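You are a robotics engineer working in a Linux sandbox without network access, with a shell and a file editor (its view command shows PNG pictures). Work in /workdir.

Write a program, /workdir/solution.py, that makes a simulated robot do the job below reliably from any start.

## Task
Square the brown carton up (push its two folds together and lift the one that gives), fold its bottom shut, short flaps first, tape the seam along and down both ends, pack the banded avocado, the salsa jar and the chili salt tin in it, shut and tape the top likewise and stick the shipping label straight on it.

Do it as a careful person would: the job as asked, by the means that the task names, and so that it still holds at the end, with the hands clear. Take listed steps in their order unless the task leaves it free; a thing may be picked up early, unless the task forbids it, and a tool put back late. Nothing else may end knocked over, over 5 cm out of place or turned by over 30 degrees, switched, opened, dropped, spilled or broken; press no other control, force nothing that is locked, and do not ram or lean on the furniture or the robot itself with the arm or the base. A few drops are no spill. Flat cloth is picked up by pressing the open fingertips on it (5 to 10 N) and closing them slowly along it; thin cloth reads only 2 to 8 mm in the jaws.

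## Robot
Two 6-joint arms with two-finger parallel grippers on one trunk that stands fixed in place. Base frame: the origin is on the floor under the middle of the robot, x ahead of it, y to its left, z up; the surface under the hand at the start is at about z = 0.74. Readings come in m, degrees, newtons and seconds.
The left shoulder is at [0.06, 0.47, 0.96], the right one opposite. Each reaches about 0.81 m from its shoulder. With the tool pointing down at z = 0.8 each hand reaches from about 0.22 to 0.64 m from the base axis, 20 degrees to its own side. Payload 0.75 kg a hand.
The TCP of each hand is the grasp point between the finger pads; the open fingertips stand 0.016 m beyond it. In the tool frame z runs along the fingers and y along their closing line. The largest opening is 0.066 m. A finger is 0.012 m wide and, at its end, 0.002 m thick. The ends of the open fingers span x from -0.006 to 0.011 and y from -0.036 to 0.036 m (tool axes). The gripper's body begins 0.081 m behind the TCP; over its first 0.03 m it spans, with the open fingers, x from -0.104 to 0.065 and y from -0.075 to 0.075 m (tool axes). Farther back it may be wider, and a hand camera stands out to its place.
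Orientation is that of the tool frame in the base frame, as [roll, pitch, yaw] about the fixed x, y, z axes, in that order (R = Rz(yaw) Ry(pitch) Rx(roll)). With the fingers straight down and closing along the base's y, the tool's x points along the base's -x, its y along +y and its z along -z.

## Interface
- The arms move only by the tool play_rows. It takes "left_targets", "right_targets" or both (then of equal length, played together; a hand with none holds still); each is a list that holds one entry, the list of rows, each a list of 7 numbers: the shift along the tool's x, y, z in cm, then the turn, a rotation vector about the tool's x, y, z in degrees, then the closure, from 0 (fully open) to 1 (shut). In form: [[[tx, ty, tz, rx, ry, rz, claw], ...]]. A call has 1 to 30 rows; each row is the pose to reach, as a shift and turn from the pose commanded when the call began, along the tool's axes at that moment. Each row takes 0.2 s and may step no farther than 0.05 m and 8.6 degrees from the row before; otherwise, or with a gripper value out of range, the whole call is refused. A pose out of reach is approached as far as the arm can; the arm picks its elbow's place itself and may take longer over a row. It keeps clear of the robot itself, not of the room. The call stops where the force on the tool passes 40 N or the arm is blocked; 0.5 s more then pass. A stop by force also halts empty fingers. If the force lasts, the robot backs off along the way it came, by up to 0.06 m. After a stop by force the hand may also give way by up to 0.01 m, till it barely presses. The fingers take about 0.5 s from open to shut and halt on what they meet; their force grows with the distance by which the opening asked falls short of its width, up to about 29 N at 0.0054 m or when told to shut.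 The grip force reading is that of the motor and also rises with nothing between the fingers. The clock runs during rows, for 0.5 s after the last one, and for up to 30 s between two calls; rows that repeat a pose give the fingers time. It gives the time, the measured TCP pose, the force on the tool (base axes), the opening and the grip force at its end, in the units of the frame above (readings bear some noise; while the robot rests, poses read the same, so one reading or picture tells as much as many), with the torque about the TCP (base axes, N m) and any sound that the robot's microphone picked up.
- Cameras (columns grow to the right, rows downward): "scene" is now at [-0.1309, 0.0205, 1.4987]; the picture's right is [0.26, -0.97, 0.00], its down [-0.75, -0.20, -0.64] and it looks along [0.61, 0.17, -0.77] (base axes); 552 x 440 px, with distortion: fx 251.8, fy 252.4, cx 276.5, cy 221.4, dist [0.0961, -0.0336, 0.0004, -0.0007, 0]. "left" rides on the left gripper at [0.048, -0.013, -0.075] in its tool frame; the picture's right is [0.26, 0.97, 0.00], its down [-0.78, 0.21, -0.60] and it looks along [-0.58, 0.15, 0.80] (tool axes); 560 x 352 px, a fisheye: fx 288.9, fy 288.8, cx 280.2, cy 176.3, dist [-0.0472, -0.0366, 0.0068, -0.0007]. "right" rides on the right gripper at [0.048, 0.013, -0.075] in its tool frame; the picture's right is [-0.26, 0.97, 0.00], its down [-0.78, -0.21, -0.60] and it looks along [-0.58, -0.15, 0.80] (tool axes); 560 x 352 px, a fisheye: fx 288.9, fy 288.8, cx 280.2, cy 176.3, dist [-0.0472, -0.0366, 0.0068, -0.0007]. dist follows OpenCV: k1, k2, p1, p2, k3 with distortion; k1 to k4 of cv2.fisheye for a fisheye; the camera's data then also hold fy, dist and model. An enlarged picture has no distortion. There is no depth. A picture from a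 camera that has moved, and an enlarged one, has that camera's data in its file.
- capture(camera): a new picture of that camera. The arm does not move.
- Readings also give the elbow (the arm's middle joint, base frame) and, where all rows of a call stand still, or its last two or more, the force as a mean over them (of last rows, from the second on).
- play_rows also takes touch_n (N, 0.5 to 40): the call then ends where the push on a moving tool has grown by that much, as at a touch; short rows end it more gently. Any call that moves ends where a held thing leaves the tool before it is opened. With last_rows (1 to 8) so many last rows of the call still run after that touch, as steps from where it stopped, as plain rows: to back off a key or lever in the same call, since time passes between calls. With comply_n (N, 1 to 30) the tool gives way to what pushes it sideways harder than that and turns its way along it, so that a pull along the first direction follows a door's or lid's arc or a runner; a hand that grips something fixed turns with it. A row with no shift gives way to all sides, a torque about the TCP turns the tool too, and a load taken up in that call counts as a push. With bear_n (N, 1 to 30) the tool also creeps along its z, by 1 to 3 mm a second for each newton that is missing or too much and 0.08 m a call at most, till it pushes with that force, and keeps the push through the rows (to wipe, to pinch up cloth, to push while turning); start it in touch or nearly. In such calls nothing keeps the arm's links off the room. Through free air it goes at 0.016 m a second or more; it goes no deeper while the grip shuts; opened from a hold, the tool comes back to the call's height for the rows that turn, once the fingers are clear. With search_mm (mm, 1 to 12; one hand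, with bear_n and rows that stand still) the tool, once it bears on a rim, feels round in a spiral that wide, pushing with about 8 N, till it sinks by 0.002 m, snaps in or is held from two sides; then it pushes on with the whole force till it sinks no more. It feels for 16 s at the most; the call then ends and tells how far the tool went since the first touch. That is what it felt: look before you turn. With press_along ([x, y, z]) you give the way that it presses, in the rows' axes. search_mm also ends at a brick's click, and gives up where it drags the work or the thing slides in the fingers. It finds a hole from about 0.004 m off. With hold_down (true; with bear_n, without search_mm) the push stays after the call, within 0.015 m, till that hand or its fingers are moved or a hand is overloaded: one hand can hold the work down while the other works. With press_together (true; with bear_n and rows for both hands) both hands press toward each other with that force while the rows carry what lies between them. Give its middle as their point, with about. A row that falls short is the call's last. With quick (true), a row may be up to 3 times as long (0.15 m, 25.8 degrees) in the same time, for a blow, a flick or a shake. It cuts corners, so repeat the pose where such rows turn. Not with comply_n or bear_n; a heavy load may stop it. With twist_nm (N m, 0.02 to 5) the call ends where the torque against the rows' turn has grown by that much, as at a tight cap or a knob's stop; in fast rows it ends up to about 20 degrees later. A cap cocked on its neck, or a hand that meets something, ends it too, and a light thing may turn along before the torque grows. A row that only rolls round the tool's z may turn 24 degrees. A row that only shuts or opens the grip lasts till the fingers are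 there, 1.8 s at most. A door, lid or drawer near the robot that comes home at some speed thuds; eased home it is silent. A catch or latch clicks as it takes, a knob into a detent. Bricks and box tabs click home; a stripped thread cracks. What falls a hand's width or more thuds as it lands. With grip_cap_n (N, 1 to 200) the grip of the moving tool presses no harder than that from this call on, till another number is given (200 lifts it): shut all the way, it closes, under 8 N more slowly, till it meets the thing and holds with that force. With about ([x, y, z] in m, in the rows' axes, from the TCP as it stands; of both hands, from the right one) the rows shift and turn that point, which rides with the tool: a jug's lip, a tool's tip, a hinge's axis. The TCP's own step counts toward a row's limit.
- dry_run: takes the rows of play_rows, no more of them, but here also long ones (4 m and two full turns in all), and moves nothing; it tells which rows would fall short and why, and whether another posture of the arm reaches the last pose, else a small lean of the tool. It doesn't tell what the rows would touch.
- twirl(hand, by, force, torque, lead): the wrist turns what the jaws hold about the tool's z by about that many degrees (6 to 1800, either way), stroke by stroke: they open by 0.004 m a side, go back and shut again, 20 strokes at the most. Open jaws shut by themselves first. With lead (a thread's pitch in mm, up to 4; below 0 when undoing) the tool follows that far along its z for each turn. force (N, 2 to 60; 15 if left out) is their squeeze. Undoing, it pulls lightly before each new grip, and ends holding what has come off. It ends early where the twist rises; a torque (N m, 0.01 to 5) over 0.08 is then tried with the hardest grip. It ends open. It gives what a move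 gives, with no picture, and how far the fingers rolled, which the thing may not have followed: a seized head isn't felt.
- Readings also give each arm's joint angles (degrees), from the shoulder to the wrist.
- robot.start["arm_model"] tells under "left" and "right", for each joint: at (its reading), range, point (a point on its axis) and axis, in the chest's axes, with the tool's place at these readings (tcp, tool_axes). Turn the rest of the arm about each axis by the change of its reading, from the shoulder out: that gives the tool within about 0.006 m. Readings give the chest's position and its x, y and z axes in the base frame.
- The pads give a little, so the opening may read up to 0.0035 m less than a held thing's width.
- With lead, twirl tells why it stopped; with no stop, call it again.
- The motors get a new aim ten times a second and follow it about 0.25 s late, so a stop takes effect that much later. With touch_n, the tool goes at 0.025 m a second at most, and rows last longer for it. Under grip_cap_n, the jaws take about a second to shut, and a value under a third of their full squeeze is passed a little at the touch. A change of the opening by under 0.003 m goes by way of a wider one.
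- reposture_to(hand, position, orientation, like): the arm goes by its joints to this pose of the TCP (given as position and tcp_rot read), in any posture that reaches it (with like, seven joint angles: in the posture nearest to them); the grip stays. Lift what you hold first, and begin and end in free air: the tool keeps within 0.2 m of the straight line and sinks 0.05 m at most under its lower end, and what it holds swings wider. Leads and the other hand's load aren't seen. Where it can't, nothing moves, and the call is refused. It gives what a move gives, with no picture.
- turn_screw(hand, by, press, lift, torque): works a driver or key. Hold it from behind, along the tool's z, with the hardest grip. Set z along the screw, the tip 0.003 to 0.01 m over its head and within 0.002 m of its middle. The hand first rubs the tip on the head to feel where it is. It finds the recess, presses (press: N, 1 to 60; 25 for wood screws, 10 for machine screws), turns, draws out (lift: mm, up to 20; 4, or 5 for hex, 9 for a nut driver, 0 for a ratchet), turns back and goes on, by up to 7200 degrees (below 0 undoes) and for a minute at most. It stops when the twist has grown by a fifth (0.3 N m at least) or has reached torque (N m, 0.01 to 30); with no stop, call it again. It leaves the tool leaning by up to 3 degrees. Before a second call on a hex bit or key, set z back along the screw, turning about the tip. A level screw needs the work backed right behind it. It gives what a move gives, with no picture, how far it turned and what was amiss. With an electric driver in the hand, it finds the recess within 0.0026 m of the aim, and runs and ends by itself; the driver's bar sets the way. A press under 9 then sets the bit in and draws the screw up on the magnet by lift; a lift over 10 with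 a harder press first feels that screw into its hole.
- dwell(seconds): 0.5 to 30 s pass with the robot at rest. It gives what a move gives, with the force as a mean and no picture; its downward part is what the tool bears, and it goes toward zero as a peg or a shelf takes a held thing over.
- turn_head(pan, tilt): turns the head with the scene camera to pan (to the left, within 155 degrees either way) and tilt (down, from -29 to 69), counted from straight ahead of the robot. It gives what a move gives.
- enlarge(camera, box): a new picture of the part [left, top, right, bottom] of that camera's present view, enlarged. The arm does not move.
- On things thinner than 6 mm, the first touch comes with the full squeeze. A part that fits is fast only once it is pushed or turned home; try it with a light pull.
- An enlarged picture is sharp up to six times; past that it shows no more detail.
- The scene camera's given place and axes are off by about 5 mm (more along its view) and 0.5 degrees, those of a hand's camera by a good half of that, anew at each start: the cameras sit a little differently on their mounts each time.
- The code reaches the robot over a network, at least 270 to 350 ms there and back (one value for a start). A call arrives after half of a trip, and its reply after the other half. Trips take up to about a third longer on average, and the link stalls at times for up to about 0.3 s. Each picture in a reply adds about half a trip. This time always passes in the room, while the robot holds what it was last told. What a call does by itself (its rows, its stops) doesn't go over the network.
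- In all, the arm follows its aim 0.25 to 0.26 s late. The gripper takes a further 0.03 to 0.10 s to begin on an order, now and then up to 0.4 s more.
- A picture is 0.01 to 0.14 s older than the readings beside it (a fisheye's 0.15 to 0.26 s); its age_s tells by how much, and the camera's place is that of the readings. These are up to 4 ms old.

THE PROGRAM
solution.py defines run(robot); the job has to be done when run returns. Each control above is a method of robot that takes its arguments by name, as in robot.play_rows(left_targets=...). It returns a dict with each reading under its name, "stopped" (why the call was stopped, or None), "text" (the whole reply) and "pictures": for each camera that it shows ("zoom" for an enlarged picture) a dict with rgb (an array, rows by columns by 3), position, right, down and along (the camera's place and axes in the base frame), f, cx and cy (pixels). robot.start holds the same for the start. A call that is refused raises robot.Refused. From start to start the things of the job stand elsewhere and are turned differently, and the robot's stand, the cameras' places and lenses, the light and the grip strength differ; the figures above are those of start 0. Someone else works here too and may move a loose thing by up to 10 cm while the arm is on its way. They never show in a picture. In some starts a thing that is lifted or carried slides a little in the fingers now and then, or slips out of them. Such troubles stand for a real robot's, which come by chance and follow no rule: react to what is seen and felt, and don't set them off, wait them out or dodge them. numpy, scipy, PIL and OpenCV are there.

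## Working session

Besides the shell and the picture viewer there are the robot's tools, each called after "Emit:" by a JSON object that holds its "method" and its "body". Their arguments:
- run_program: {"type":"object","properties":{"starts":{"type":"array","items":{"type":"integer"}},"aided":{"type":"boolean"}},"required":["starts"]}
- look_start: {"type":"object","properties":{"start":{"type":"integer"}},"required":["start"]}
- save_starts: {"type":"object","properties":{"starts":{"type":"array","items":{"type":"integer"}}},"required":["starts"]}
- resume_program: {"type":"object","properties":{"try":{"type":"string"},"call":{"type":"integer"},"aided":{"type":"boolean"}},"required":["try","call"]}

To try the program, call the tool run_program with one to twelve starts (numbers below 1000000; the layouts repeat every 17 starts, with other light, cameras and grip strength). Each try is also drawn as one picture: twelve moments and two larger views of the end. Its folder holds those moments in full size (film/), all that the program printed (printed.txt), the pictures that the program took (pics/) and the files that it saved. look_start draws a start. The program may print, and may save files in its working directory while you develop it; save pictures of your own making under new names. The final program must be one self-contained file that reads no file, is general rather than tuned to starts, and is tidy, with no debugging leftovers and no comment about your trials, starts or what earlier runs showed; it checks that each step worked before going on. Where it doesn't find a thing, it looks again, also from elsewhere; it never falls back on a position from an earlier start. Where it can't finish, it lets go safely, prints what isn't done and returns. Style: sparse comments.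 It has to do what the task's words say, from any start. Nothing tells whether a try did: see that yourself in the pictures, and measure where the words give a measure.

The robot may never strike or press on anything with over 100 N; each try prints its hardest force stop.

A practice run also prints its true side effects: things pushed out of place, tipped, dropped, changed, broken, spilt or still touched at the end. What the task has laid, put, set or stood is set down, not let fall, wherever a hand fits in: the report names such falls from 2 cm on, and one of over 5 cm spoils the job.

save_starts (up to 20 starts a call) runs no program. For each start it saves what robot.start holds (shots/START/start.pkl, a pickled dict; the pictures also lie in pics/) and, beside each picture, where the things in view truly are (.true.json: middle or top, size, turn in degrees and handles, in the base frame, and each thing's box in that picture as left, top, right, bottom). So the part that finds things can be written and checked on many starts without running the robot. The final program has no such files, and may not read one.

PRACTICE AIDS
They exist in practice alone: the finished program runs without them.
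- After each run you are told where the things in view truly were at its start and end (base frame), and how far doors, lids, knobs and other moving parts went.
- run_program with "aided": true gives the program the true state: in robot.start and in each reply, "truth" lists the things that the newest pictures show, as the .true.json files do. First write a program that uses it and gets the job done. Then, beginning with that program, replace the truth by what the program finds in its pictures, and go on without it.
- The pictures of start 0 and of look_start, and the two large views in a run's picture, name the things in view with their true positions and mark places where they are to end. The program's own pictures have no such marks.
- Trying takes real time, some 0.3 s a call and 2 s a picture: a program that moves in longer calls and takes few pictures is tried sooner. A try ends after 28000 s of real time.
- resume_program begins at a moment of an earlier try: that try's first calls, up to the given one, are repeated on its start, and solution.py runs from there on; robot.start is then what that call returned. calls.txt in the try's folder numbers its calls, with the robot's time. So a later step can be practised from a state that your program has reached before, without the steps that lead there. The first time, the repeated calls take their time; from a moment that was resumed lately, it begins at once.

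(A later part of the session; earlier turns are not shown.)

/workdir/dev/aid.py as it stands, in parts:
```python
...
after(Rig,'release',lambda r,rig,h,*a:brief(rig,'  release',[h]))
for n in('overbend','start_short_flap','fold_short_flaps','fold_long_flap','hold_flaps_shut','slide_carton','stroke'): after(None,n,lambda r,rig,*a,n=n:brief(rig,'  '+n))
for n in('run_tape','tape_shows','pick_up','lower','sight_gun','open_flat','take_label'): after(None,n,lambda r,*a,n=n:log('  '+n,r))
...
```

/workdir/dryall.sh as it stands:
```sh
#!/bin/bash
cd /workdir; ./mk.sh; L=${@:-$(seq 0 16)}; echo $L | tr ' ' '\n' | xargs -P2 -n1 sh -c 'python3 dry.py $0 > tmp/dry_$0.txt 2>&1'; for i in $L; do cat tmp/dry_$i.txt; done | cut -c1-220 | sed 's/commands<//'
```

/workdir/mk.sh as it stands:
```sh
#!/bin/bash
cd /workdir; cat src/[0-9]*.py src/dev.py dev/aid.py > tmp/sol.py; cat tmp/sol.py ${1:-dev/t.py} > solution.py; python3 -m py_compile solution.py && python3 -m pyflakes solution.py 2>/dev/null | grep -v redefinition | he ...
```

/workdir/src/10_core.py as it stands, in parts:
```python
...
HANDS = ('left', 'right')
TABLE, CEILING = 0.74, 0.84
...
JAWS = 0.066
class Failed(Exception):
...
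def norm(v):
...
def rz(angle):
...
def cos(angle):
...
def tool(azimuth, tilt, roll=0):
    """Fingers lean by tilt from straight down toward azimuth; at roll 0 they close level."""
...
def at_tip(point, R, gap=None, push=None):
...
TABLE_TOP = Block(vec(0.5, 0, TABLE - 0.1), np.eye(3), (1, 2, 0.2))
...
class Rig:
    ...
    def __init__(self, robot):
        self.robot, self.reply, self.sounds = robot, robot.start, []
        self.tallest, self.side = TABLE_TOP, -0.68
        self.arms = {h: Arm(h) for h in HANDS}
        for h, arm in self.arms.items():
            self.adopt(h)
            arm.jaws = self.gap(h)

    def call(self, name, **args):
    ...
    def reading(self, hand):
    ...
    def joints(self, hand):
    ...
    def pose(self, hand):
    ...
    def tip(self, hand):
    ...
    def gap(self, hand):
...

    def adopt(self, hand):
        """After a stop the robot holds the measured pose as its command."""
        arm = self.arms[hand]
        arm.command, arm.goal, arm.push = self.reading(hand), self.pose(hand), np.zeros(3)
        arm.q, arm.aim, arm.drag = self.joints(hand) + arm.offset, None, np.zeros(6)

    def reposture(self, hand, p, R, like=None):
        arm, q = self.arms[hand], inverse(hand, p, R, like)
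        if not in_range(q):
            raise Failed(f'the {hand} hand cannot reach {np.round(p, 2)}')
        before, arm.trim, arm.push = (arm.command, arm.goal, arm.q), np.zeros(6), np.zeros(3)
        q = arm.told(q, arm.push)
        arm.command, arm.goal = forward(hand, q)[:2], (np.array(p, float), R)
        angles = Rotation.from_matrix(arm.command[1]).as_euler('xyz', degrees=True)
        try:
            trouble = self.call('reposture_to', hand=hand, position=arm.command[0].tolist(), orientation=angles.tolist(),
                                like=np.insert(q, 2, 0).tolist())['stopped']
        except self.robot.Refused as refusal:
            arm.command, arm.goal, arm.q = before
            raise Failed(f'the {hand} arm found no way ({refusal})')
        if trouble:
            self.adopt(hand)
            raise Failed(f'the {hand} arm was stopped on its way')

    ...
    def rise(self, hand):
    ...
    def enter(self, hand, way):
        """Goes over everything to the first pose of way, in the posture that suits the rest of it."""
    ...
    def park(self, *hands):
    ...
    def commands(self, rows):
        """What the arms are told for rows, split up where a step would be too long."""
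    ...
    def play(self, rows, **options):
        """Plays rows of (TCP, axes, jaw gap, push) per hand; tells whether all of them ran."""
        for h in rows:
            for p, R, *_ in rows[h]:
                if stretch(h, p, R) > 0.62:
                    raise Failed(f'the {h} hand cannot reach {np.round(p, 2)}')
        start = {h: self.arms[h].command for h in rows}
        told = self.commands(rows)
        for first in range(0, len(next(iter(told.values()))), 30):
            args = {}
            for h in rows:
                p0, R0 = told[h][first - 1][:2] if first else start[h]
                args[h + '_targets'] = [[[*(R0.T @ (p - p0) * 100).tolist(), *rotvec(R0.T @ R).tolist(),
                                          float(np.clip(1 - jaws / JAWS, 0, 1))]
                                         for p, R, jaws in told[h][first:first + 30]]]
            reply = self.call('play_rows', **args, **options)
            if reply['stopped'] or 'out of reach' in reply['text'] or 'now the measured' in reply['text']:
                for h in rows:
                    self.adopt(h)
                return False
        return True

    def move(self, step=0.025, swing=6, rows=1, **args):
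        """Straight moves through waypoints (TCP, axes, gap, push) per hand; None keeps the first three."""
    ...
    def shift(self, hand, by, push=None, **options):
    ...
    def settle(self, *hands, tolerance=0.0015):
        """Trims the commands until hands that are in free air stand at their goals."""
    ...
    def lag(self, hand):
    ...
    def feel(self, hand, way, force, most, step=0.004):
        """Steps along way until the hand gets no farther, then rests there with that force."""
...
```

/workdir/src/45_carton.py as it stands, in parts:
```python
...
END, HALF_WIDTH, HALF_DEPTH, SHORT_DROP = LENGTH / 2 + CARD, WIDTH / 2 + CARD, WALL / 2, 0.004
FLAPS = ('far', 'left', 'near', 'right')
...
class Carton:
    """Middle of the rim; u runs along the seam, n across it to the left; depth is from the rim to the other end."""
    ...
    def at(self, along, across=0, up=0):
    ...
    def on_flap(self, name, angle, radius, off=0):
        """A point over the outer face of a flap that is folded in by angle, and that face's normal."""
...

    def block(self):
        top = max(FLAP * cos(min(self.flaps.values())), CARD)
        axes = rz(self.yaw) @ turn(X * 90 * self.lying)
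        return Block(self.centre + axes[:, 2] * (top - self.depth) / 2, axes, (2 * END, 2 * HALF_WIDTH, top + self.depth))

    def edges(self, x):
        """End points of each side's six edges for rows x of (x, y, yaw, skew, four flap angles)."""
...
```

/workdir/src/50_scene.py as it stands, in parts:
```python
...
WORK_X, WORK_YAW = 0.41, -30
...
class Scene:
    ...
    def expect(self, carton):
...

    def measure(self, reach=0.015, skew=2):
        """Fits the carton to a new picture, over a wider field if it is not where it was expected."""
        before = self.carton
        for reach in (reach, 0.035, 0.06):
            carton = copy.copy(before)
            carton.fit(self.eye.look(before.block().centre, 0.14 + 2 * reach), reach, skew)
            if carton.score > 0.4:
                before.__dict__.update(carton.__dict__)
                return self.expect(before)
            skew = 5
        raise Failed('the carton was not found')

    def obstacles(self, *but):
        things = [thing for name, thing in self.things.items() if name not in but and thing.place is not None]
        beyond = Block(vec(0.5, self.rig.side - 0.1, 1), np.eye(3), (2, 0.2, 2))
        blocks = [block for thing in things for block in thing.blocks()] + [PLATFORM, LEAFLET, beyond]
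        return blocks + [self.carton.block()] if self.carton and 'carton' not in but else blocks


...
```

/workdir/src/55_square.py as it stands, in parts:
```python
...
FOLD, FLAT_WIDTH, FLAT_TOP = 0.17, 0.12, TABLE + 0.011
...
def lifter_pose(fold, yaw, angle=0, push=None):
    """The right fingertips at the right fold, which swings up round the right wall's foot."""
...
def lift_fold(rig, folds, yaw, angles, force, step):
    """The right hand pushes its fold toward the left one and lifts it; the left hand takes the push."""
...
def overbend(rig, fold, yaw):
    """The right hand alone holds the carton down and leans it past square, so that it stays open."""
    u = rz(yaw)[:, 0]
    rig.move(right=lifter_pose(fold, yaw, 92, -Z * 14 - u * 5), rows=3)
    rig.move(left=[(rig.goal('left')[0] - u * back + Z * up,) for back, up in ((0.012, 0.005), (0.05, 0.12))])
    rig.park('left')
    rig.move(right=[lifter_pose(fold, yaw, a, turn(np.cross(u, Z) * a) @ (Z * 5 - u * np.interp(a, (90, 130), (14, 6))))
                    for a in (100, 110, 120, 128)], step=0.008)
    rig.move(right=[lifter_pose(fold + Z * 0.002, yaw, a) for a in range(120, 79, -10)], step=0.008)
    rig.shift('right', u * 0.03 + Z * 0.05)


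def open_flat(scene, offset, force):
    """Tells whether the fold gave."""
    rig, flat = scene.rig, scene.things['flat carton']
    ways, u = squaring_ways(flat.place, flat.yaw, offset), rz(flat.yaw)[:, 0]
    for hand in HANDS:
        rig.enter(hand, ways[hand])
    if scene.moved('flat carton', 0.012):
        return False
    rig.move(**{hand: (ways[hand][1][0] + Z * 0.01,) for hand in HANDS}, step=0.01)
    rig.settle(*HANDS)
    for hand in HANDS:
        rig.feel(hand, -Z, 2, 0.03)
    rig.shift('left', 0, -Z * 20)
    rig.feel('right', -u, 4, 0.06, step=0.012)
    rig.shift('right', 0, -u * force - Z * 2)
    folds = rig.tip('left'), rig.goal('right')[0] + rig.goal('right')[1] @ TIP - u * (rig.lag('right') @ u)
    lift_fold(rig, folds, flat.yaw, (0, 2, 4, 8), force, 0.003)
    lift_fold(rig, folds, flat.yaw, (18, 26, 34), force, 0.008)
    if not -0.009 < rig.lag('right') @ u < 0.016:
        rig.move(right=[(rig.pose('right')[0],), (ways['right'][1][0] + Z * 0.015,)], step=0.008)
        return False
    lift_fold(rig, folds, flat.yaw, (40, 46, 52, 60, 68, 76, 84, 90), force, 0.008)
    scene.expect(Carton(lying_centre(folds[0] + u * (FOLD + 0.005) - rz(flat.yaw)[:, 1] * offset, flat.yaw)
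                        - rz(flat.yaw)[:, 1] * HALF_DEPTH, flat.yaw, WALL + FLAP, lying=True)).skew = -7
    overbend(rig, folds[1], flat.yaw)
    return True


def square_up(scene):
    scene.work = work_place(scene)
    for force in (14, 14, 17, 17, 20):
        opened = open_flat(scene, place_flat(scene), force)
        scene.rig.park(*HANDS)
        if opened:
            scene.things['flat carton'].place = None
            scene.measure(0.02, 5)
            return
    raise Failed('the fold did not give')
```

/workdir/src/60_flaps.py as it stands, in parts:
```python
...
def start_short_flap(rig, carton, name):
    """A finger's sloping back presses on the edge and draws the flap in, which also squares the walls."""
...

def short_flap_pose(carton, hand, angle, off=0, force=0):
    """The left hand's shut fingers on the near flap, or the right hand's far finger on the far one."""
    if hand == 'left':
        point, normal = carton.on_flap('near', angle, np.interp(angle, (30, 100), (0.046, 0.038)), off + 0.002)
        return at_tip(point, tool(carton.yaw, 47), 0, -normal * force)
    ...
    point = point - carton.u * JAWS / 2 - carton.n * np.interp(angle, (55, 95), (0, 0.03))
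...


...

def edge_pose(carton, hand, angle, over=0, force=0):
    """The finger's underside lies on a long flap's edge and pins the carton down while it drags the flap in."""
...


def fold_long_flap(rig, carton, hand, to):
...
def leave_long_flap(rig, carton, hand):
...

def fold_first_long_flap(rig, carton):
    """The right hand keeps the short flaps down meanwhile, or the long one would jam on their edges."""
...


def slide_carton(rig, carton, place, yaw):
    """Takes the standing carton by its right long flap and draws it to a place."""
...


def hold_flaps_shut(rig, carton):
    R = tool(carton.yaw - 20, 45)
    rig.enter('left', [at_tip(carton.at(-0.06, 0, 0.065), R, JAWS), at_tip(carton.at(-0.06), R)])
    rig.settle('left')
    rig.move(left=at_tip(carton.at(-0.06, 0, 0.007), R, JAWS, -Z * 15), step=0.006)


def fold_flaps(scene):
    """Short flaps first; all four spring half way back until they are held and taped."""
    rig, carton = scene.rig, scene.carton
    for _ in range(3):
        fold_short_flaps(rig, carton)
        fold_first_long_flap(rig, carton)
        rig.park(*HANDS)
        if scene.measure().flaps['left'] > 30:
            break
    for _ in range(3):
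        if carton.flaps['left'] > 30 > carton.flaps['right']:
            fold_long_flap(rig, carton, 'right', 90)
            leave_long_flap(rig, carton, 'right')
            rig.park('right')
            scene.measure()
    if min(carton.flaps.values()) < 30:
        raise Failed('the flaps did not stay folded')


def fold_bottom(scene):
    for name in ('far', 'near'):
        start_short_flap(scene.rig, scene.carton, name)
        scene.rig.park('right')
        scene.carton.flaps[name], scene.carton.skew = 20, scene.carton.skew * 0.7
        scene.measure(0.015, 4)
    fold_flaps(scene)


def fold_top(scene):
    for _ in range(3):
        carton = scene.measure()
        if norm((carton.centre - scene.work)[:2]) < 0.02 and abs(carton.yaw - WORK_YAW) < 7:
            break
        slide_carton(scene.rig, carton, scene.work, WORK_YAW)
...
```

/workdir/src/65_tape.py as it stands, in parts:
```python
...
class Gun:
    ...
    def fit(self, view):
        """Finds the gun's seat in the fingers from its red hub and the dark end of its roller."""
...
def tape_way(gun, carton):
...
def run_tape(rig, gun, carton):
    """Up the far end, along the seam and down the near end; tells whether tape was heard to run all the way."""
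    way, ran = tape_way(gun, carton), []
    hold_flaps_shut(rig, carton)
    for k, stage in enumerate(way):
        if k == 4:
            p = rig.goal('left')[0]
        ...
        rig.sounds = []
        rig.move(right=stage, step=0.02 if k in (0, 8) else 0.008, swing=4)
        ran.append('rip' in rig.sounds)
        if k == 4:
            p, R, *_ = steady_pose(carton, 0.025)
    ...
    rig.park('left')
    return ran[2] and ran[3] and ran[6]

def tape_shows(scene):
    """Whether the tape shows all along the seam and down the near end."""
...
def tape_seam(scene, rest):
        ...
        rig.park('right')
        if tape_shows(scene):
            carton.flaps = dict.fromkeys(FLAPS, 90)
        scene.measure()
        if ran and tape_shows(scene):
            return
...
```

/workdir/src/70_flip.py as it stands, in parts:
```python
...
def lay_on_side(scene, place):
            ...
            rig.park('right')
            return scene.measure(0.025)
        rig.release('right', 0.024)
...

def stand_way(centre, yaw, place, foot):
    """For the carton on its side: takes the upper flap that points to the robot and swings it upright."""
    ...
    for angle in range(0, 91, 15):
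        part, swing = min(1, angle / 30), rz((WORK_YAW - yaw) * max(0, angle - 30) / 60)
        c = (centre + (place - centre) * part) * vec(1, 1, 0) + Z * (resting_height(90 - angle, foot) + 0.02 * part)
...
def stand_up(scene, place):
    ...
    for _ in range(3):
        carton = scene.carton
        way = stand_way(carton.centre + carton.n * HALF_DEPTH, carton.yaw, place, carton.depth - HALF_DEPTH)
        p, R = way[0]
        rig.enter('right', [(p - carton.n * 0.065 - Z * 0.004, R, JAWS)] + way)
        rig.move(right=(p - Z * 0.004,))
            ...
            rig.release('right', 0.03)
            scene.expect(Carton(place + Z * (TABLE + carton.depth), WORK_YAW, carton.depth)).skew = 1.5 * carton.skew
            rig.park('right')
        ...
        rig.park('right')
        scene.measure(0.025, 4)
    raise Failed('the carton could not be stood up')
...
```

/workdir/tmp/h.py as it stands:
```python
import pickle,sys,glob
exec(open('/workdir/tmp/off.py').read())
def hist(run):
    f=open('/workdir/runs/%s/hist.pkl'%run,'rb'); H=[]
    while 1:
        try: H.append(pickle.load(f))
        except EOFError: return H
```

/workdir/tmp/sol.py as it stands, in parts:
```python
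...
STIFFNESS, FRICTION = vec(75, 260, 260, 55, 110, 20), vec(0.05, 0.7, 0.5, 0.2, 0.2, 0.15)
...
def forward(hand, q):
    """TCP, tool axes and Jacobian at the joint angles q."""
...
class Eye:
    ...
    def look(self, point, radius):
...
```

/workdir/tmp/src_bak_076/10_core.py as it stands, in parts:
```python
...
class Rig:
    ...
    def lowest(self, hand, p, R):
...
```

```bash
cd /workdir && cat tmp/u2.py | head -30; cat > tmp/h1.py <<'E'
exec(open('/workdir/tmp/data.py').read())
for d,a,b in (('077_start3',88,95),('077_start6',75,82),('077_start4',104,113)):
    print(d)
    for name,args,r,A,n in hist(d):
        if a<=n<=b and name=='play_rows':
            h='right' if 'right_targets' in args else 'left'
            q=A[h][0]; p,R,J=forward(h,q); C=J[:3]@np.diag(1/STIFFNESS)@J[:3].T
            print(n,h,len(args[h+'_targets'][0]),np.round(R@np.array(args[h+'_targets'][0][-1][:3])*10,1),np.round(np.array(r[h+'_position'])*1000,1),r[h+'_contact_force'],r['stopped'] and r['text'][:200])
    print(np.round(np.linalg.inv(C)/1000,2))
E
python3 tmp/h1.py
```

```text
exec(open('/workdir/tmp/h.py').read())
import json
def view(f,corr=np.zeros(6)):
    d=json.load(open(f[:-4]+'.json')); d=d.get('camera',d); d['rgb']=cv2.imread(f)[...,::-1]; return View(d,corr)
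def corr(run):
    return pickle.load(open(sorted(glob.glob('/workdir/runs/%s/mark_*.pkl'%run))[0],'rb'))[1]
def rectify(v,o,ax,ay,w,h,s=2000):
    g=np.stack(np.meshgrid(np.arange(-w/2,w/2,1/s),np.arange(-h/2,h/2,1/s)),-1); return sample(v.rgb,v.project(o+g[...,:1]*ax+g[...,1:]*ay))
def save(im,n='m'): cv2.imwrite('/workdir/tmp/%s.png'%n,(255*(np.clip(im[...,::-1],0,255)/255)**.75).astype(np.uint8))
077_start3
88 right 2 [ 1.3  1.1 -9.7] [ 350.4 -264.8  757.7] [-4.8, -1.8, 4.5] None
89 right 2 [-0.1  0.2 -3.9] [ 350.8 -264.7  754.5] [-6.0, -3.4, 8.0] None
90 right 2 [-0.1  0.2 -3.9] [ 351.3 -264.8  754.2] [-9.3, -7.5, 19.0] None
91 right 1 [-5.1 -1.3  8.9] [ 350.  -264.9  754.6] [6.8, 2.0, -6.5] None
92 left 4 [-15.1  13.5 -28.9] [334.8 109.5 756.4] [2.5, -1.6, 23.9] None
93 right 4 [ 4.3 12.6 -5.6] [ 351.  -261.4  754.2] [-12.2, -12.3, 17.8] None
94 right 4 [-0.1 12.1  0.4] [ 354.5 -256.9  754.4] [0.0, 2.3, -0.2] time_s: 138.0
left_position: [0.3347, 0.1093, 0.7563]
left_tcp_rot: [179.5, 20.0, 88.0]
left_contact_force: [-0.5, 0.6, 3.3]
left_torque: [0.1, 0.18, 0.01]
left_finger_gap: 0.0
left_finger_force: 18.8
95 right 1 [0.6 7.6 5.9] [ 351.4 -253.6  754.5] [-0.5, -0.6, -3.7] None
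[[ 1.21  0.74 -1.18]
 [ 0.74  1.16 -1.03]
 [-1.18 -1.03  2.73]]
077_start6
75 right 2 [-0.1  0.2 -4. ] [ 311.  -361.5  760. ] [-3.0, -1.0, 5.4] None
76 right 2 [-0.1  0.2 -3.9] [ 310.6 -361.1  756.5] [-4.9, -2.2, 10.7] None
77 right 2 [-0.2  0.9 -3.5] [ 310.7 -361.5  756.1] [-12.9, -9.9, 30.8] None
78 right 1 [-4.4 -1.   6.9] [ 310.4 -361.2  756.5] [6.2, -1.0, -4.8] None
79 left 4 [-12.9  18.2 -45.7] [425.6   1.2 759.1] [0.0, 0.3, 25.3] None
80 right 4 [ 8.  11.2 -4.4] [ 312.8 -360.2  756.3] [-19.7, -16.7, 28.7] None
81 right 4 [ 4.1 11.4  0.2] [ 313.7 -358.4  756.5] [0.9, 0.1, -1.3] time_s: 109.9
left_position: [0.4256, 0.0012, 0.7592]
left_tcp_rot: [-179.1, 20.8, 73.8]
left_contact_force: [-4.0, 4.7, 3.5]
left_torque: [-0.03, -0.21, 0.02]
left_finger_gap: 0.0
left_finger_force: 
82 right 1 [2.3 3.8 3.3] [ 313.5 -355.2  757.6] [-0.9, 0.4, -3.9] None
[[ 1.52  0.78 -1.77]
 [ 0.78  1.31 -1.27]
 [-1.77 -1.27  4.65]]
077_start4
104 right 2 [-0.  -0.2 -4.1] [ 515.8 -396.   765.2] [-8.3, 0.5, 4.6] None
105 right 2 [-0.  -0.2 -4.1] [ 515.9 -396.3  762. ] [-11.3, 0.1, 7.0] None
106 right 2 [-0.  -0.2 -4.1] [ 516.2 -396.4  761.8] [-8.1, -0.7, 10.8] None
107 right 1 [-3.8 -0.9 11.2] [ 515.1 -396.4  762.5] [14.2, -1.0, -1.9] None
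108 left 4 [-10.8  23.8 -45.6] [323.4 -64.5 761.5] [0.4, 0.1, 27.1] None
109 right 4 [-5.  11.8 -0.4] [ 511.6 -396.   762.2] [13.6, -4.1, -1.5] None
110 right 4 [-6.6 10.1 -0.4] [ 507.2 -388.8  762.4] [12.4, -3.9, -2.6] None
111 right 4 [-6.6 10.1 -0.4] [ 503.6 -381.   762.5] [13.2, -6.1, -0.6] None
112 right 4 [-6.6 10.1 -0.4] [ 502.3 -381.1  762.5] [16.5, -8.7, -3.0] None
113 right 2 [ 10.3 -13.9  -7.2] [ 503.  -380.4  762.1] [-12.7, -5.0, 9.1] None
[[ 1.31  0.24 -0.77]
 [ 0.24  0.39 -0.22]
 [-0.77 -0.22  1.48]]
```

```bash
cd /workdir && cp -r src tmp/src_bak_077 && python3 - <<'E'
import re
def sub(f,a,b,c=1):
    s=open(f).read(); assert s.count(a)>=1,(f,a); open(f,'w').write(s.replace(a,b) if c==0 else s.replace(a,b,c))
f='src/10_core.py'
sub(f,"""        if trouble:
            self.adopt(hand)
""","""        if trouble:
            self.adopt(*HANDS)
""")
sub(f,"""    def adopt(self, hand):
        \"\"\"After a stop the robot holds the measured pose as its command.\"\"\"
        arm = self.arms[hand]
        arm.command, arm.goal, arm.push = self.reading(hand), self.pose(hand), np.zeros(3)
        arm.q, arm.aim, arm.drag = self.joints(hand) + arm.offset, None, np.zeros(6)
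""","""    def adopt(self, *hands):
        \"\"\"After a stop the robot holds the measured poses as its commands.\"\"\"
        for hand, arm in ((h, self.arms[h]) for h in hands):
            arm.command, arm.goal, arm.push = self.reading(hand), self.pose(hand), np.zeros(3)
            arm.q, arm.aim, arm.drag = self.joints(hand) + arm.offset, None, np.zeros(6)
""")
sub(f,"""        for h, arm in self.arms.items():
            self.adopt(h)
            arm.jaws = self.gap(h)
""","""        self.adopt(*HANDS)
        for h, arm in self.arms.items():
            arm.jaws = self.gap(h)
""")
sub(f,"""                for h in rows:
                    self.adopt(h)
                return False
""","""                self.adopt(*(HANDS if reply['stopped'] else rows))
                return False
""")
f='src/50_scene.py'
s=open(f).read(); a=s.index("    def measure(self"); b=s.index("    def obstacles")
s=s[:a]+'''    def fitted(self, reach, skew, *guesses):
        """The carton as it fits a new picture best, with its flaps as expected or as in one of the guesses."""
        view, fits = self.eye.look(self.carton.block().centre, 0.14 + 2 * reach), []
        for guess in ({}, *guesses):
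            fits.append(copy.copy(self.carton))
            fits[-1].flaps = {**self.carton.flaps, **guess}
            fits[-1].fit(view, reach, skew)
        return max(fits, key=lambda fit: fit.score)

    def sees_carton(self, *guesses, reach=0.015, skew=2):
        """Looks over a wider field if the carton is not where it was expected."""
        best = self.fitted(reach, skew, *guesses)
        for reach in (0.035, 0.06):
            if best.score < 0.5:
                best = max(best, self.fitted(reach, 5, *guesses), key=lambda fit: fit.score)
        if best.score > 0.42:
            self.carton.__dict__.update(best.__dict__)
            self.expect(self.carton)
        return best.score > 0.42

    def measure(self, *guesses, **field):
        if not self.sees_carton(*guesses, **field):
            raise Failed('the carton was not found')
        return self.carton

'''+s[b:]
open(f,'w').write(s)
f='src/55_square.py'
sub(f,"""    rig.move(right=[lifter_pose(fold + Z * 0.002, yaw, a) for a in range(120, 79, -10)], step=0.008)
""","""    rig.call('dwell', seconds=20)
    rig.move(right=[lifter_pose(fold + Z * 0.002, yaw, a) for a in range(120, 79, -10)], step=0.008)
""")
sub(f,"""def open_flat(scene, offset, force):""",'''def close_in(rig, u):
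    """The right fingertips shove the flat against the left ones; they skim the table, on which they would dig in."""
    level = rig.tip('right')[2] + 0.0015
    for _ in range(6):
        before = rig.tip('right')
        rest = (before - rig.tip('left')) @ u - 2 * FOLD - 0.006
        if rest < 0.002 or not rig.shift('right', -u * min(rest, 0.009) + Z * (level - before[2]), step=0.004):
            break
        if rest < 0.009 and (before - rig.tip('right')) @ u < rest / 4:
            break
    rig.shift('right', -u * (rig.lag('right') @ u), -u * 4)
    rig.feel('right', -Z, 2, 0.015, step=0.003)


def open_flat(scene, offset, force):''')
sub(f,"""    rig.feel('right', -u, 4, 0.06, step=0.012)
    rig.shift('right', 0, -u * force - Z * 2)
""","""    close_in(rig, u)
    rig.shift('left', 0, -Z * 20)
    rig.shift('right', 0, -u * force - Z * 2)
""")
sub(f,"""    lift_fold(rig, folds, flat.yaw, (0, 2, 4, 8), force, 0.003)
    lift_fold(rig, folds, flat.yaw, (18, 26, 34), force, 0.008)
    if not -0.009 < rig.lag('right') @ u < 0.016:
""","""    if not (lift_fold(rig, folds, flat.yaw, (0, 2, 4, 8), force, 0.003)
            and lift_fold(rig, folds, flat.yaw, (18, 26, 34), force, 0.008) and -0.009 < rig.lag('right') @ u < 0.016):
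""")
sub(f,"""        if opened:
            scene.things['flat carton'].place = None
            scene.measure(0.02, 5)
            return
""","""        if opened and scene.sees_carton(reach=0.02, skew=5):
            scene.things['flat carton'].place = None
            return
        scene.carton, scene.rig.tallest = None, TABLE_TOP
""")
f='src/70_flip.py'
sub(f,"scene.measure(0.025)","scene.measure(reach=0.025)")
sub(f,"scene.measure(0.02, 5)","scene.measure(reach=0.02, skew=5)")
sub(f,"scene.measure(0.025, 4)","scene.measure(reach=0.025, skew=4)")
sub(f,"def stand_way(centre, yaw, place, foot):","def stand_way(centre, yaw, place, foot, facing=WORK_YAW):")
sub(f,"rz((WORK_YAW - yaw) * max","rz((facing - yaw) * max")
sub(f,"""        carton = scene.carton
        way = stand_way(carton.centre + carton.n * HALF_DEPTH, carton.yaw, place, carton.depth - HALF_DEPTH)
""","""        carton = scene.carton
        facing = WORK_YAW - np.clip(1.1 * carton.skew, -12, 0)
        way = stand_way(carton.centre + carton.n * HALF_DEPTH, carton.yaw, place, carton.depth - HALF_DEPTH, facing)
""")
sub(f,"Carton(place + Z * (TABLE + carton.depth), WORK_YAW, carton.depth)).skew = 1.5 * carton.skew","Carton(place + Z * (TABLE + carton.depth), facing, carton.depth)).skew = 1.3 * carton.skew")
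f='src/60_flaps.py'
s=open(f).read(); a=s.index("def short_flap_pose"); b=s.index("def edge_pose")
s=s[:a]+'''def short_flap_pose(carton, hand, holding, angle, off=0, force=0):
    """The left hand's shut fingers on the near flap, or the right hand's far finger on the far one."""
    if hand == 'left':
        point, normal = carton.on_flap('near', angle, 0.04 if holding else 0.044, off + 0.002)
        return at_tip(point, tool(carton.yaw, 47), 0, -normal * force)
    point, normal = carton.on_flap('far', angle, 0.063 if holding else 0.048, off + 0.002)
    point = point - carton.u * JAWS / 2 - carton.n * 0.031 * holding
    return at_tip(point, tool(carton.yaw + 90, 3, 180), JAWS, -normal * force)


def press_short_flaps(rig, carton, holding):
    """Each hand folds one flap and takes the other's push; when holding, the right fingers end astride both edges."""
    first = dict(left=carton.flaps['near'], right=carton.flaps['far'])
    for h in HANDS:
        rig.enter(h, [short_flap_pose(carton, h, holding, a, off) for a, off in ((first[h], 0.012), (105, 0))])
    rig.settle(*HANDS)
    angles = np.linspace(min(first.values()), 104, 9)
    rig.move(**{h: [short_flap_pose(carton, h, holding, max(first[h], a * gain), 0, min(5, a / 18)) for a in angles]
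                for h, gain in zip(HANDS, (1.04, 1))}, step=0.008)
    leaving = HANDS[:1] if holding else HANDS
    rig.call('dwell', seconds=0.5 if holding else 5)
    rig.move(**{h: [short_flap_pose(carton, h, holding, a, off) for a, off in ((85, 0.004), (60, 0.008), (45, 0.015))]
                for h in leaving}, step=0.01)
    carton.flaps.update(dict.fromkeys(('near', 'far'), 98 if holding else 58))
    rig.park(*leaving)


'''+s[b:]
a=s.index("def fold_first_long_flap"); b=s.index("def slide_carton")
s=s[:a]+'''def fold_first_long_flap(scene):
    """The right hand keeps the short flaps down meanwhile, or the long one would jam on their edges."""
    rig, carton = scene.rig, scene.carton
    press_short_flaps(rig, carton, True)
    if scene.fitted(0.008, 1, dict(near=60), dict(far=60)).lowest('near', 'far') > 80:
        fold_long_flap(rig, carton, 'left', 58)
        rig.rise('right')
        rig.move(left=[edge_pose(carton, 'left', a, 0, 8) for a in (68, 79, 90)], step=0.007)
        leave_long_flap(rig, carton, 'left')
        carton.flaps.update(near=86, far=86)


'''+s[b:]
a=s.index("def hold_flaps_shut")
s=s[:a]+'''def hold_flaps_shut(rig, carton):
    R = tool(carton.yaw - 20, 45)
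    rig.enter('left', [at_tip(carton.at(-0.06, 0, 0.065), R, JAWS), at_tip(carton.at(-0.06), R)])
    rig.settle('left')
    return rig.move(left=at_tip(carton.at(-0.06, 0, 0.007), R, JAWS, -Z * 15), step=0.006) and rig.lag('left')[2] > -0.012


def fold_flaps(scene):
    """Short flaps first; all four spring half way back until they are held and taped."""
    rig, carton = scene.rig, scene.carton
    for _ in range(12):
        before, astray = dict(carton.flaps), max(norm((carton.centre - scene.work)[:2]) / 0.02, abs(carton.yaw - WORK_YAW) / 8)
        if carton.lowest(*FLAPS) > 30:
            return
        if carton.flaps['left'] > 30:
            fold_long_flap(rig, carton, 'right', 90)
            leave_long_flap(rig, carton, 'right')
        elif astray > 1 and carton.skew > -5:
            slide_carton(rig, carton, scene.work, WORK_YAW)
        elif carton.lowest('near', 'far') < 45:
            press_short_flaps(rig, carton, False)
            carton.yaw, carton.skew = carton.yaw + 0.8 * carton.skew, 0.2 * carton.skew
        else:
            fold_first_long_flap(scene)
        rig.park(*HANDS)
        scene.measure(before)
    raise Failed('the flaps did not stay folded')


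def fold_bottom(scene):
    for name in ('far', 'near'):
        start_short_flap(scene.rig, scene.carton, name)
        scene.rig.park('right')
        scene.carton.flaps[name], scene.carton.skew = 20, scene.carton.skew * 0.7
        scene.measure(skew=4)
    fold_flaps(scene)


def fold_top(scene):
    scene.measure()
    fold_flaps(scene)
'''
open(f,'w').write(s)
sub('src/45_carton.py',"    def block(self):","""    def lowest(self, *names):
        return min(self.flaps[name] for name in names)

    def block(self):""")
sub('src/45_carton.py',"FLAP * cos(min(self.flaps.values()))","FLAP * cos(self.lowest(*FLAPS))")
f='src/65_tape.py'
sub(f,"""    way, ran = tape_way(gun, carton), []
    hold_flaps_shut(rig, carton)
    for k, stage in enumerate(way):
""","""    ran = []
    for k, stage in enumerate(tape_way(gun, carton) if hold_flaps_shut(rig, carton) else []):
""")
sub(f,"""        rig.move(right=stage, step=0.02 if k in (0, 8) else 0.008, swing=4)
        ran.append('rip' in rig.sounds)
""","""        if not rig.move(right=stage, step=0.02 if k in (0, 8) else 0.008, swing=4):
            break
        ran += [k] * ('rip' in rig.sounds)
""")
sub(f,"return ran[2] and ran[3] and ran[6]","return {2, 3, 6} <= set(ran)")
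sub(f,"""        if tape_shows(scene):
            carton.flaps = dict.fromkeys(FLAPS, 90)
        scene.measure()
""","""        scene.measure(dict.fromkeys(FLAPS, 90))
""")
sub('dev/aid.py',"'fold_short_flaps'","'press_short_flaps','close_in'")
E
grep -n "measure(" src/75_goods.py; cat dry.py | head -80
```

```text
123:        put = packing_way(scene.measure(), name)
"kinematic dry run of the job on a fake layout: dry.py layout [v]"
import os,sys,shutil,glob,json; S=int(sys.argv[1]); D='/tmp/dry%d'%S; shutil.rmtree(D,ignore_errors=True); os.makedirs(D); src=open('/workdir/solution.py').read(); os.chdir(D)
exec(compile(src,'/workdir/solution.py','exec'))
d=open('/workdir/tmp/data.py').read(); exec(d[d.index('def truth'):d.index('def pics')]); T0=truth(S)
class Robot:
    class Refused(Exception): pass
    start=pickle.load(open('/workdir/shots/%d/start.pkl'%S,'rb'))
def fake(self,name,**a):
    r=dict(self.reply); r.update(stopped=None,text=''); r.pop('truth',None); NCALL[0]+=1; self.sounds.append('rip')
    for h in HANDS:
        arm=self.arms[h]; T=a.get(h+'_targets')
        if T:
            last=np.zeros(7)
            for t in np.array(T[0]):
                if norm(t[:3]-last[:3])>5 or norm(rotvec(turn(last[3:6]).T@turn(t[3:6])))>8.6: log('!! STEP',h,NCALL[0],t-last)
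                last=t
        if T or a.get('hand')==h:
            q=arm.q-arm.offset; p,R,_=forward(h,q)
            r[h+'_position']=p; r[h+'_tcp_rot']=Rotation.from_matrix(R).as_euler('xyz',degrees=True); r[h+'_joint angles']=np.insert(q,2,0); r[h+'_finger_gap']=max(arm.jaws,.003)
    self.reply=r
    return dict(r,pictures={'scene':None})
NEAR={}
def where():
    f=sys._getframe(); n=[]
    while f:
        if f.f_code.co_filename.endswith('solution.py') and f.f_code.co_name not in('new','move','play','<lambda>','job','run','shift','follow','<module>','commands','told','note'): n.append(f.f_code.co_name)
        f=f.f_back
    return '<'.join(n[:4])
def note(k,v,lim):
    if v<lim: k=(MEM.get('step'),)+k; NEAR[k]=min(NEAR.get(k,(99,)),(round(v),where()))
_told=Arm.told
def told(self,q,push):
    r=_told(self,q,push); sc=SC[0]
    if sc:
        h=self.hand; p,R,_=forward(h,q); w=where(); P=sc.rig.body(h,[(p,R,self.jaws)]); c=self.aim+self.drag
        note((h,'range'),min((c-LOW).min(),(HIGH-c).min()),3); note((h,'stretch'),1000*(.6-stretch(h,p,R)),3)
        for n,t in sc.things.items():
            if t.place is None or n=='flat carton' or n=='tape gun' and h=='right' and(sc.gun or 'gun' in w) or n in GOODS and any(x in w for x in('pick_up','lower','let_go','relay')) or n=='label' and 'label' in MEM['step']: continue
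            note((h,n),1000*clearance(P,t.blocks()),5)
        for n,b in zip(('platform','leaflet','wall'),sc.obstacles('carton')[-3:]): note((h,n),1000*clearance(P,[b]),5)
        if sc.carton and ('swing' in w or 'sight' in w): note((h,'carton'),1000*clearance(P,[sc.carton.block()]),5)
        o='left' if h=='right' else 'right'; A=sc.rig.arms[o]
        if norm(A.goal[0]-p)<.4: note((h,'other'),1000*cKDTree(P).query(sc.rig.body(o,[(*A.goal,A.jaws)]))[0].min(),12)
    return r
from scipy.spatial import cKDTree
_posture=posture
def posture(h,way,now=None):
    q,m=_posture(h,way,now)
    if now is not None:
        note((h,'posture'),m,4)
        if q is not None: m=max(m,0)
    return q,m
Arm.told=told
def look_for(self,name,near,reach):
    t=self.things[name]
    if t.place is None: T=T0[TN[name]]; t.yaw=T['yaw']+90*(name=='label'); t.place=vec(*T['centre'][:2],t.height)+rz(t.yaw)[:,0]*{'avocado':-.0055,'flat carton':.07}.get(name,0)
    return not(name=='label' and reach<.05)
def kfit(k,*a): k.score=1; k.flaps={n:a for n,a in k.flaps.items()}
def search(t,*a): t.score=1; t.yaw=WORK_YAW
def feel(self,h,way,force,most,step=0): self.shift(h,way*.012,self.arms[h].push+way*force); return True
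Scene.look_for=look_for; Carton.fit=kfit; Thing.search=search; wood_tone=lambda v:np.zeros(3); Rig.holds=lambda *a,**k:True; Eye.look=lambda *a:None
calibrate=lambda *a:None; Gun.fit=lambda *a:1; tape_shows=lambda *a:True
Scene.table_end=lambda s:-[.735,.765,.735,.685,.765,.765,.765,.765,.78,.78,.845,.735,.78,.83,.685,.83,.815][S%17]
DRY=True; Rig.call=fake; Rig.feel=feel
t0=time.time(); run(Robot())
print(S,'calls',NCALL[0],'%.0fs'%(time.time()-t0),*[l.rstrip() for l in open('log.txt') if '!!' in l or 'FAILED' in l or 'plan' in l or len(sys.argv)>2 or l.startswith('  File')][:60],sep=' | ')
for k,v in NEAR.items(): print('    ',*k,*v)
```

```bash
cd /workdir && cat > tmp/e.py <<'E'
def sub(f,a,b,c=1):
    f=f if '/' in f else __import__('glob').glob('/workdir/src/%s*'%f)[0]
    s=open(f).read(); assert s.count(a)>=1,(f,a); open(f,'w').write(s.replace(a,b) if c==0 else s.replace(a,b,c))
def cut(f,a,b,new):
    f=f if '/' in f else __import__('glob').glob('/workdir/src/%s*'%f)[0]
    s=open(f).read(); i=s.index(a); j=s.index(b,i) if b else len(s); open(f,'w').write(s[:i]+new+s[j:])
E
python3 - <<'E'
exec(open('tmp/e.py').read())
sub('60',"""    if scene.fitted(0.008, 1, dict(near=60), dict(far=60)).lowest('near', 'far') > 80:
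        fold_long_flap(rig, carton, 'left', 58)
        rig.rise('right')
        rig.move(left=[edge_pose(carton, 'left', a, 0, 8) for a in (68, 79, 90)], step=0.007)
        leave_long_flap(rig, carton, 'left')
        carton.flaps.update(near=86, far=86)
""","""    held = scene.fitted(0.008, 1, dict(near=60), dict(far=60)).lowest('near', 'far') > 80
    carton.flaps.update(dict.fromkeys(('near', 'far'), 86 if held else 60))
    if held:
        fold_long_flap(rig, carton, 'left', 58)
        rig.rise('right')
        rig.move(left=[edge_pose(carton, 'left', a, 0, 8) for a in (68, 79, 90)], step=0.007)
        leave_long_flap(rig, carton, 'left')
""")
sub('60',"    for _ in range(12):\n","    for tried in range(12):\n")
sub('60',"elif astray > 1 and","elif astray > 1 + tried / 6 and")
E
./dryall.sh 2 3
```

```text
2 | calls | 371 | 27s |   plan -1 (370,-190,750) -0.03 |   plan 12 (401,-112,750) 0
     square_up right leaflet -7 fetch_gun<place_flat<square_up
     fold_bottom left other 7 fold_long_flap<fold_first_long_flap<fold_flaps<fold_bottom
     fold_bottom right other 12 press_short_flaps<fold_first_long_flap<fold_flaps<fold_bottom
     tape_bottom right stretch 0 run_tape<tape_seam<tape_bottom
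     turn_over right posture 3 enter<lay_on_side<turn_over
     turn_over right range -10 lay_on_side<turn_over
     turn_over right stretch -2 lay_on_side<turn_over
     fold_top left other 8 fold_long_flap<fold_first_long_flap<fold_flaps<fold_top
     fold_top right other 12 press_short_flaps<fold_first_long_flap<fold_flaps<fold_top
     tape_top right leaflet -9 put_gun_down<tape_seam<tape_top
3 | calls | 363 | 22s |   plan 10 (390,-70,750) -0.03 |   plan 10 (390,-70,750) -0.03
     fold_bottom left other 7 fold_long_flap<fold_first_long_flap<fold_flaps<fold_bottom
     fold_bottom right other 12 press_short_flaps<fold_first_long_flap<fold_flaps<fold_bottom
     tape_bottom right leaflet -19 fetch_gun<tape_seam<tape_bottom
     tape_bottom right stretch 0 run_tape<tape_seam<tape_bottom
     turn_over right posture 3 enter<lay_on_side<turn_over
     turn_over right range -10 lay_on_side<turn_over
     turn_over right stretch -2 lay_on_side<turn_over
     fold_top left other 8 fold_long_flap<fold_first_long_flap<fold_flaps<fold_top
     fold_top right other 12 press_short_flaps<fold_first_long_flap<fold_flaps<fold_top
     tape_top right leaflet -23 put_gun_down<tape_seam<tape_top
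```

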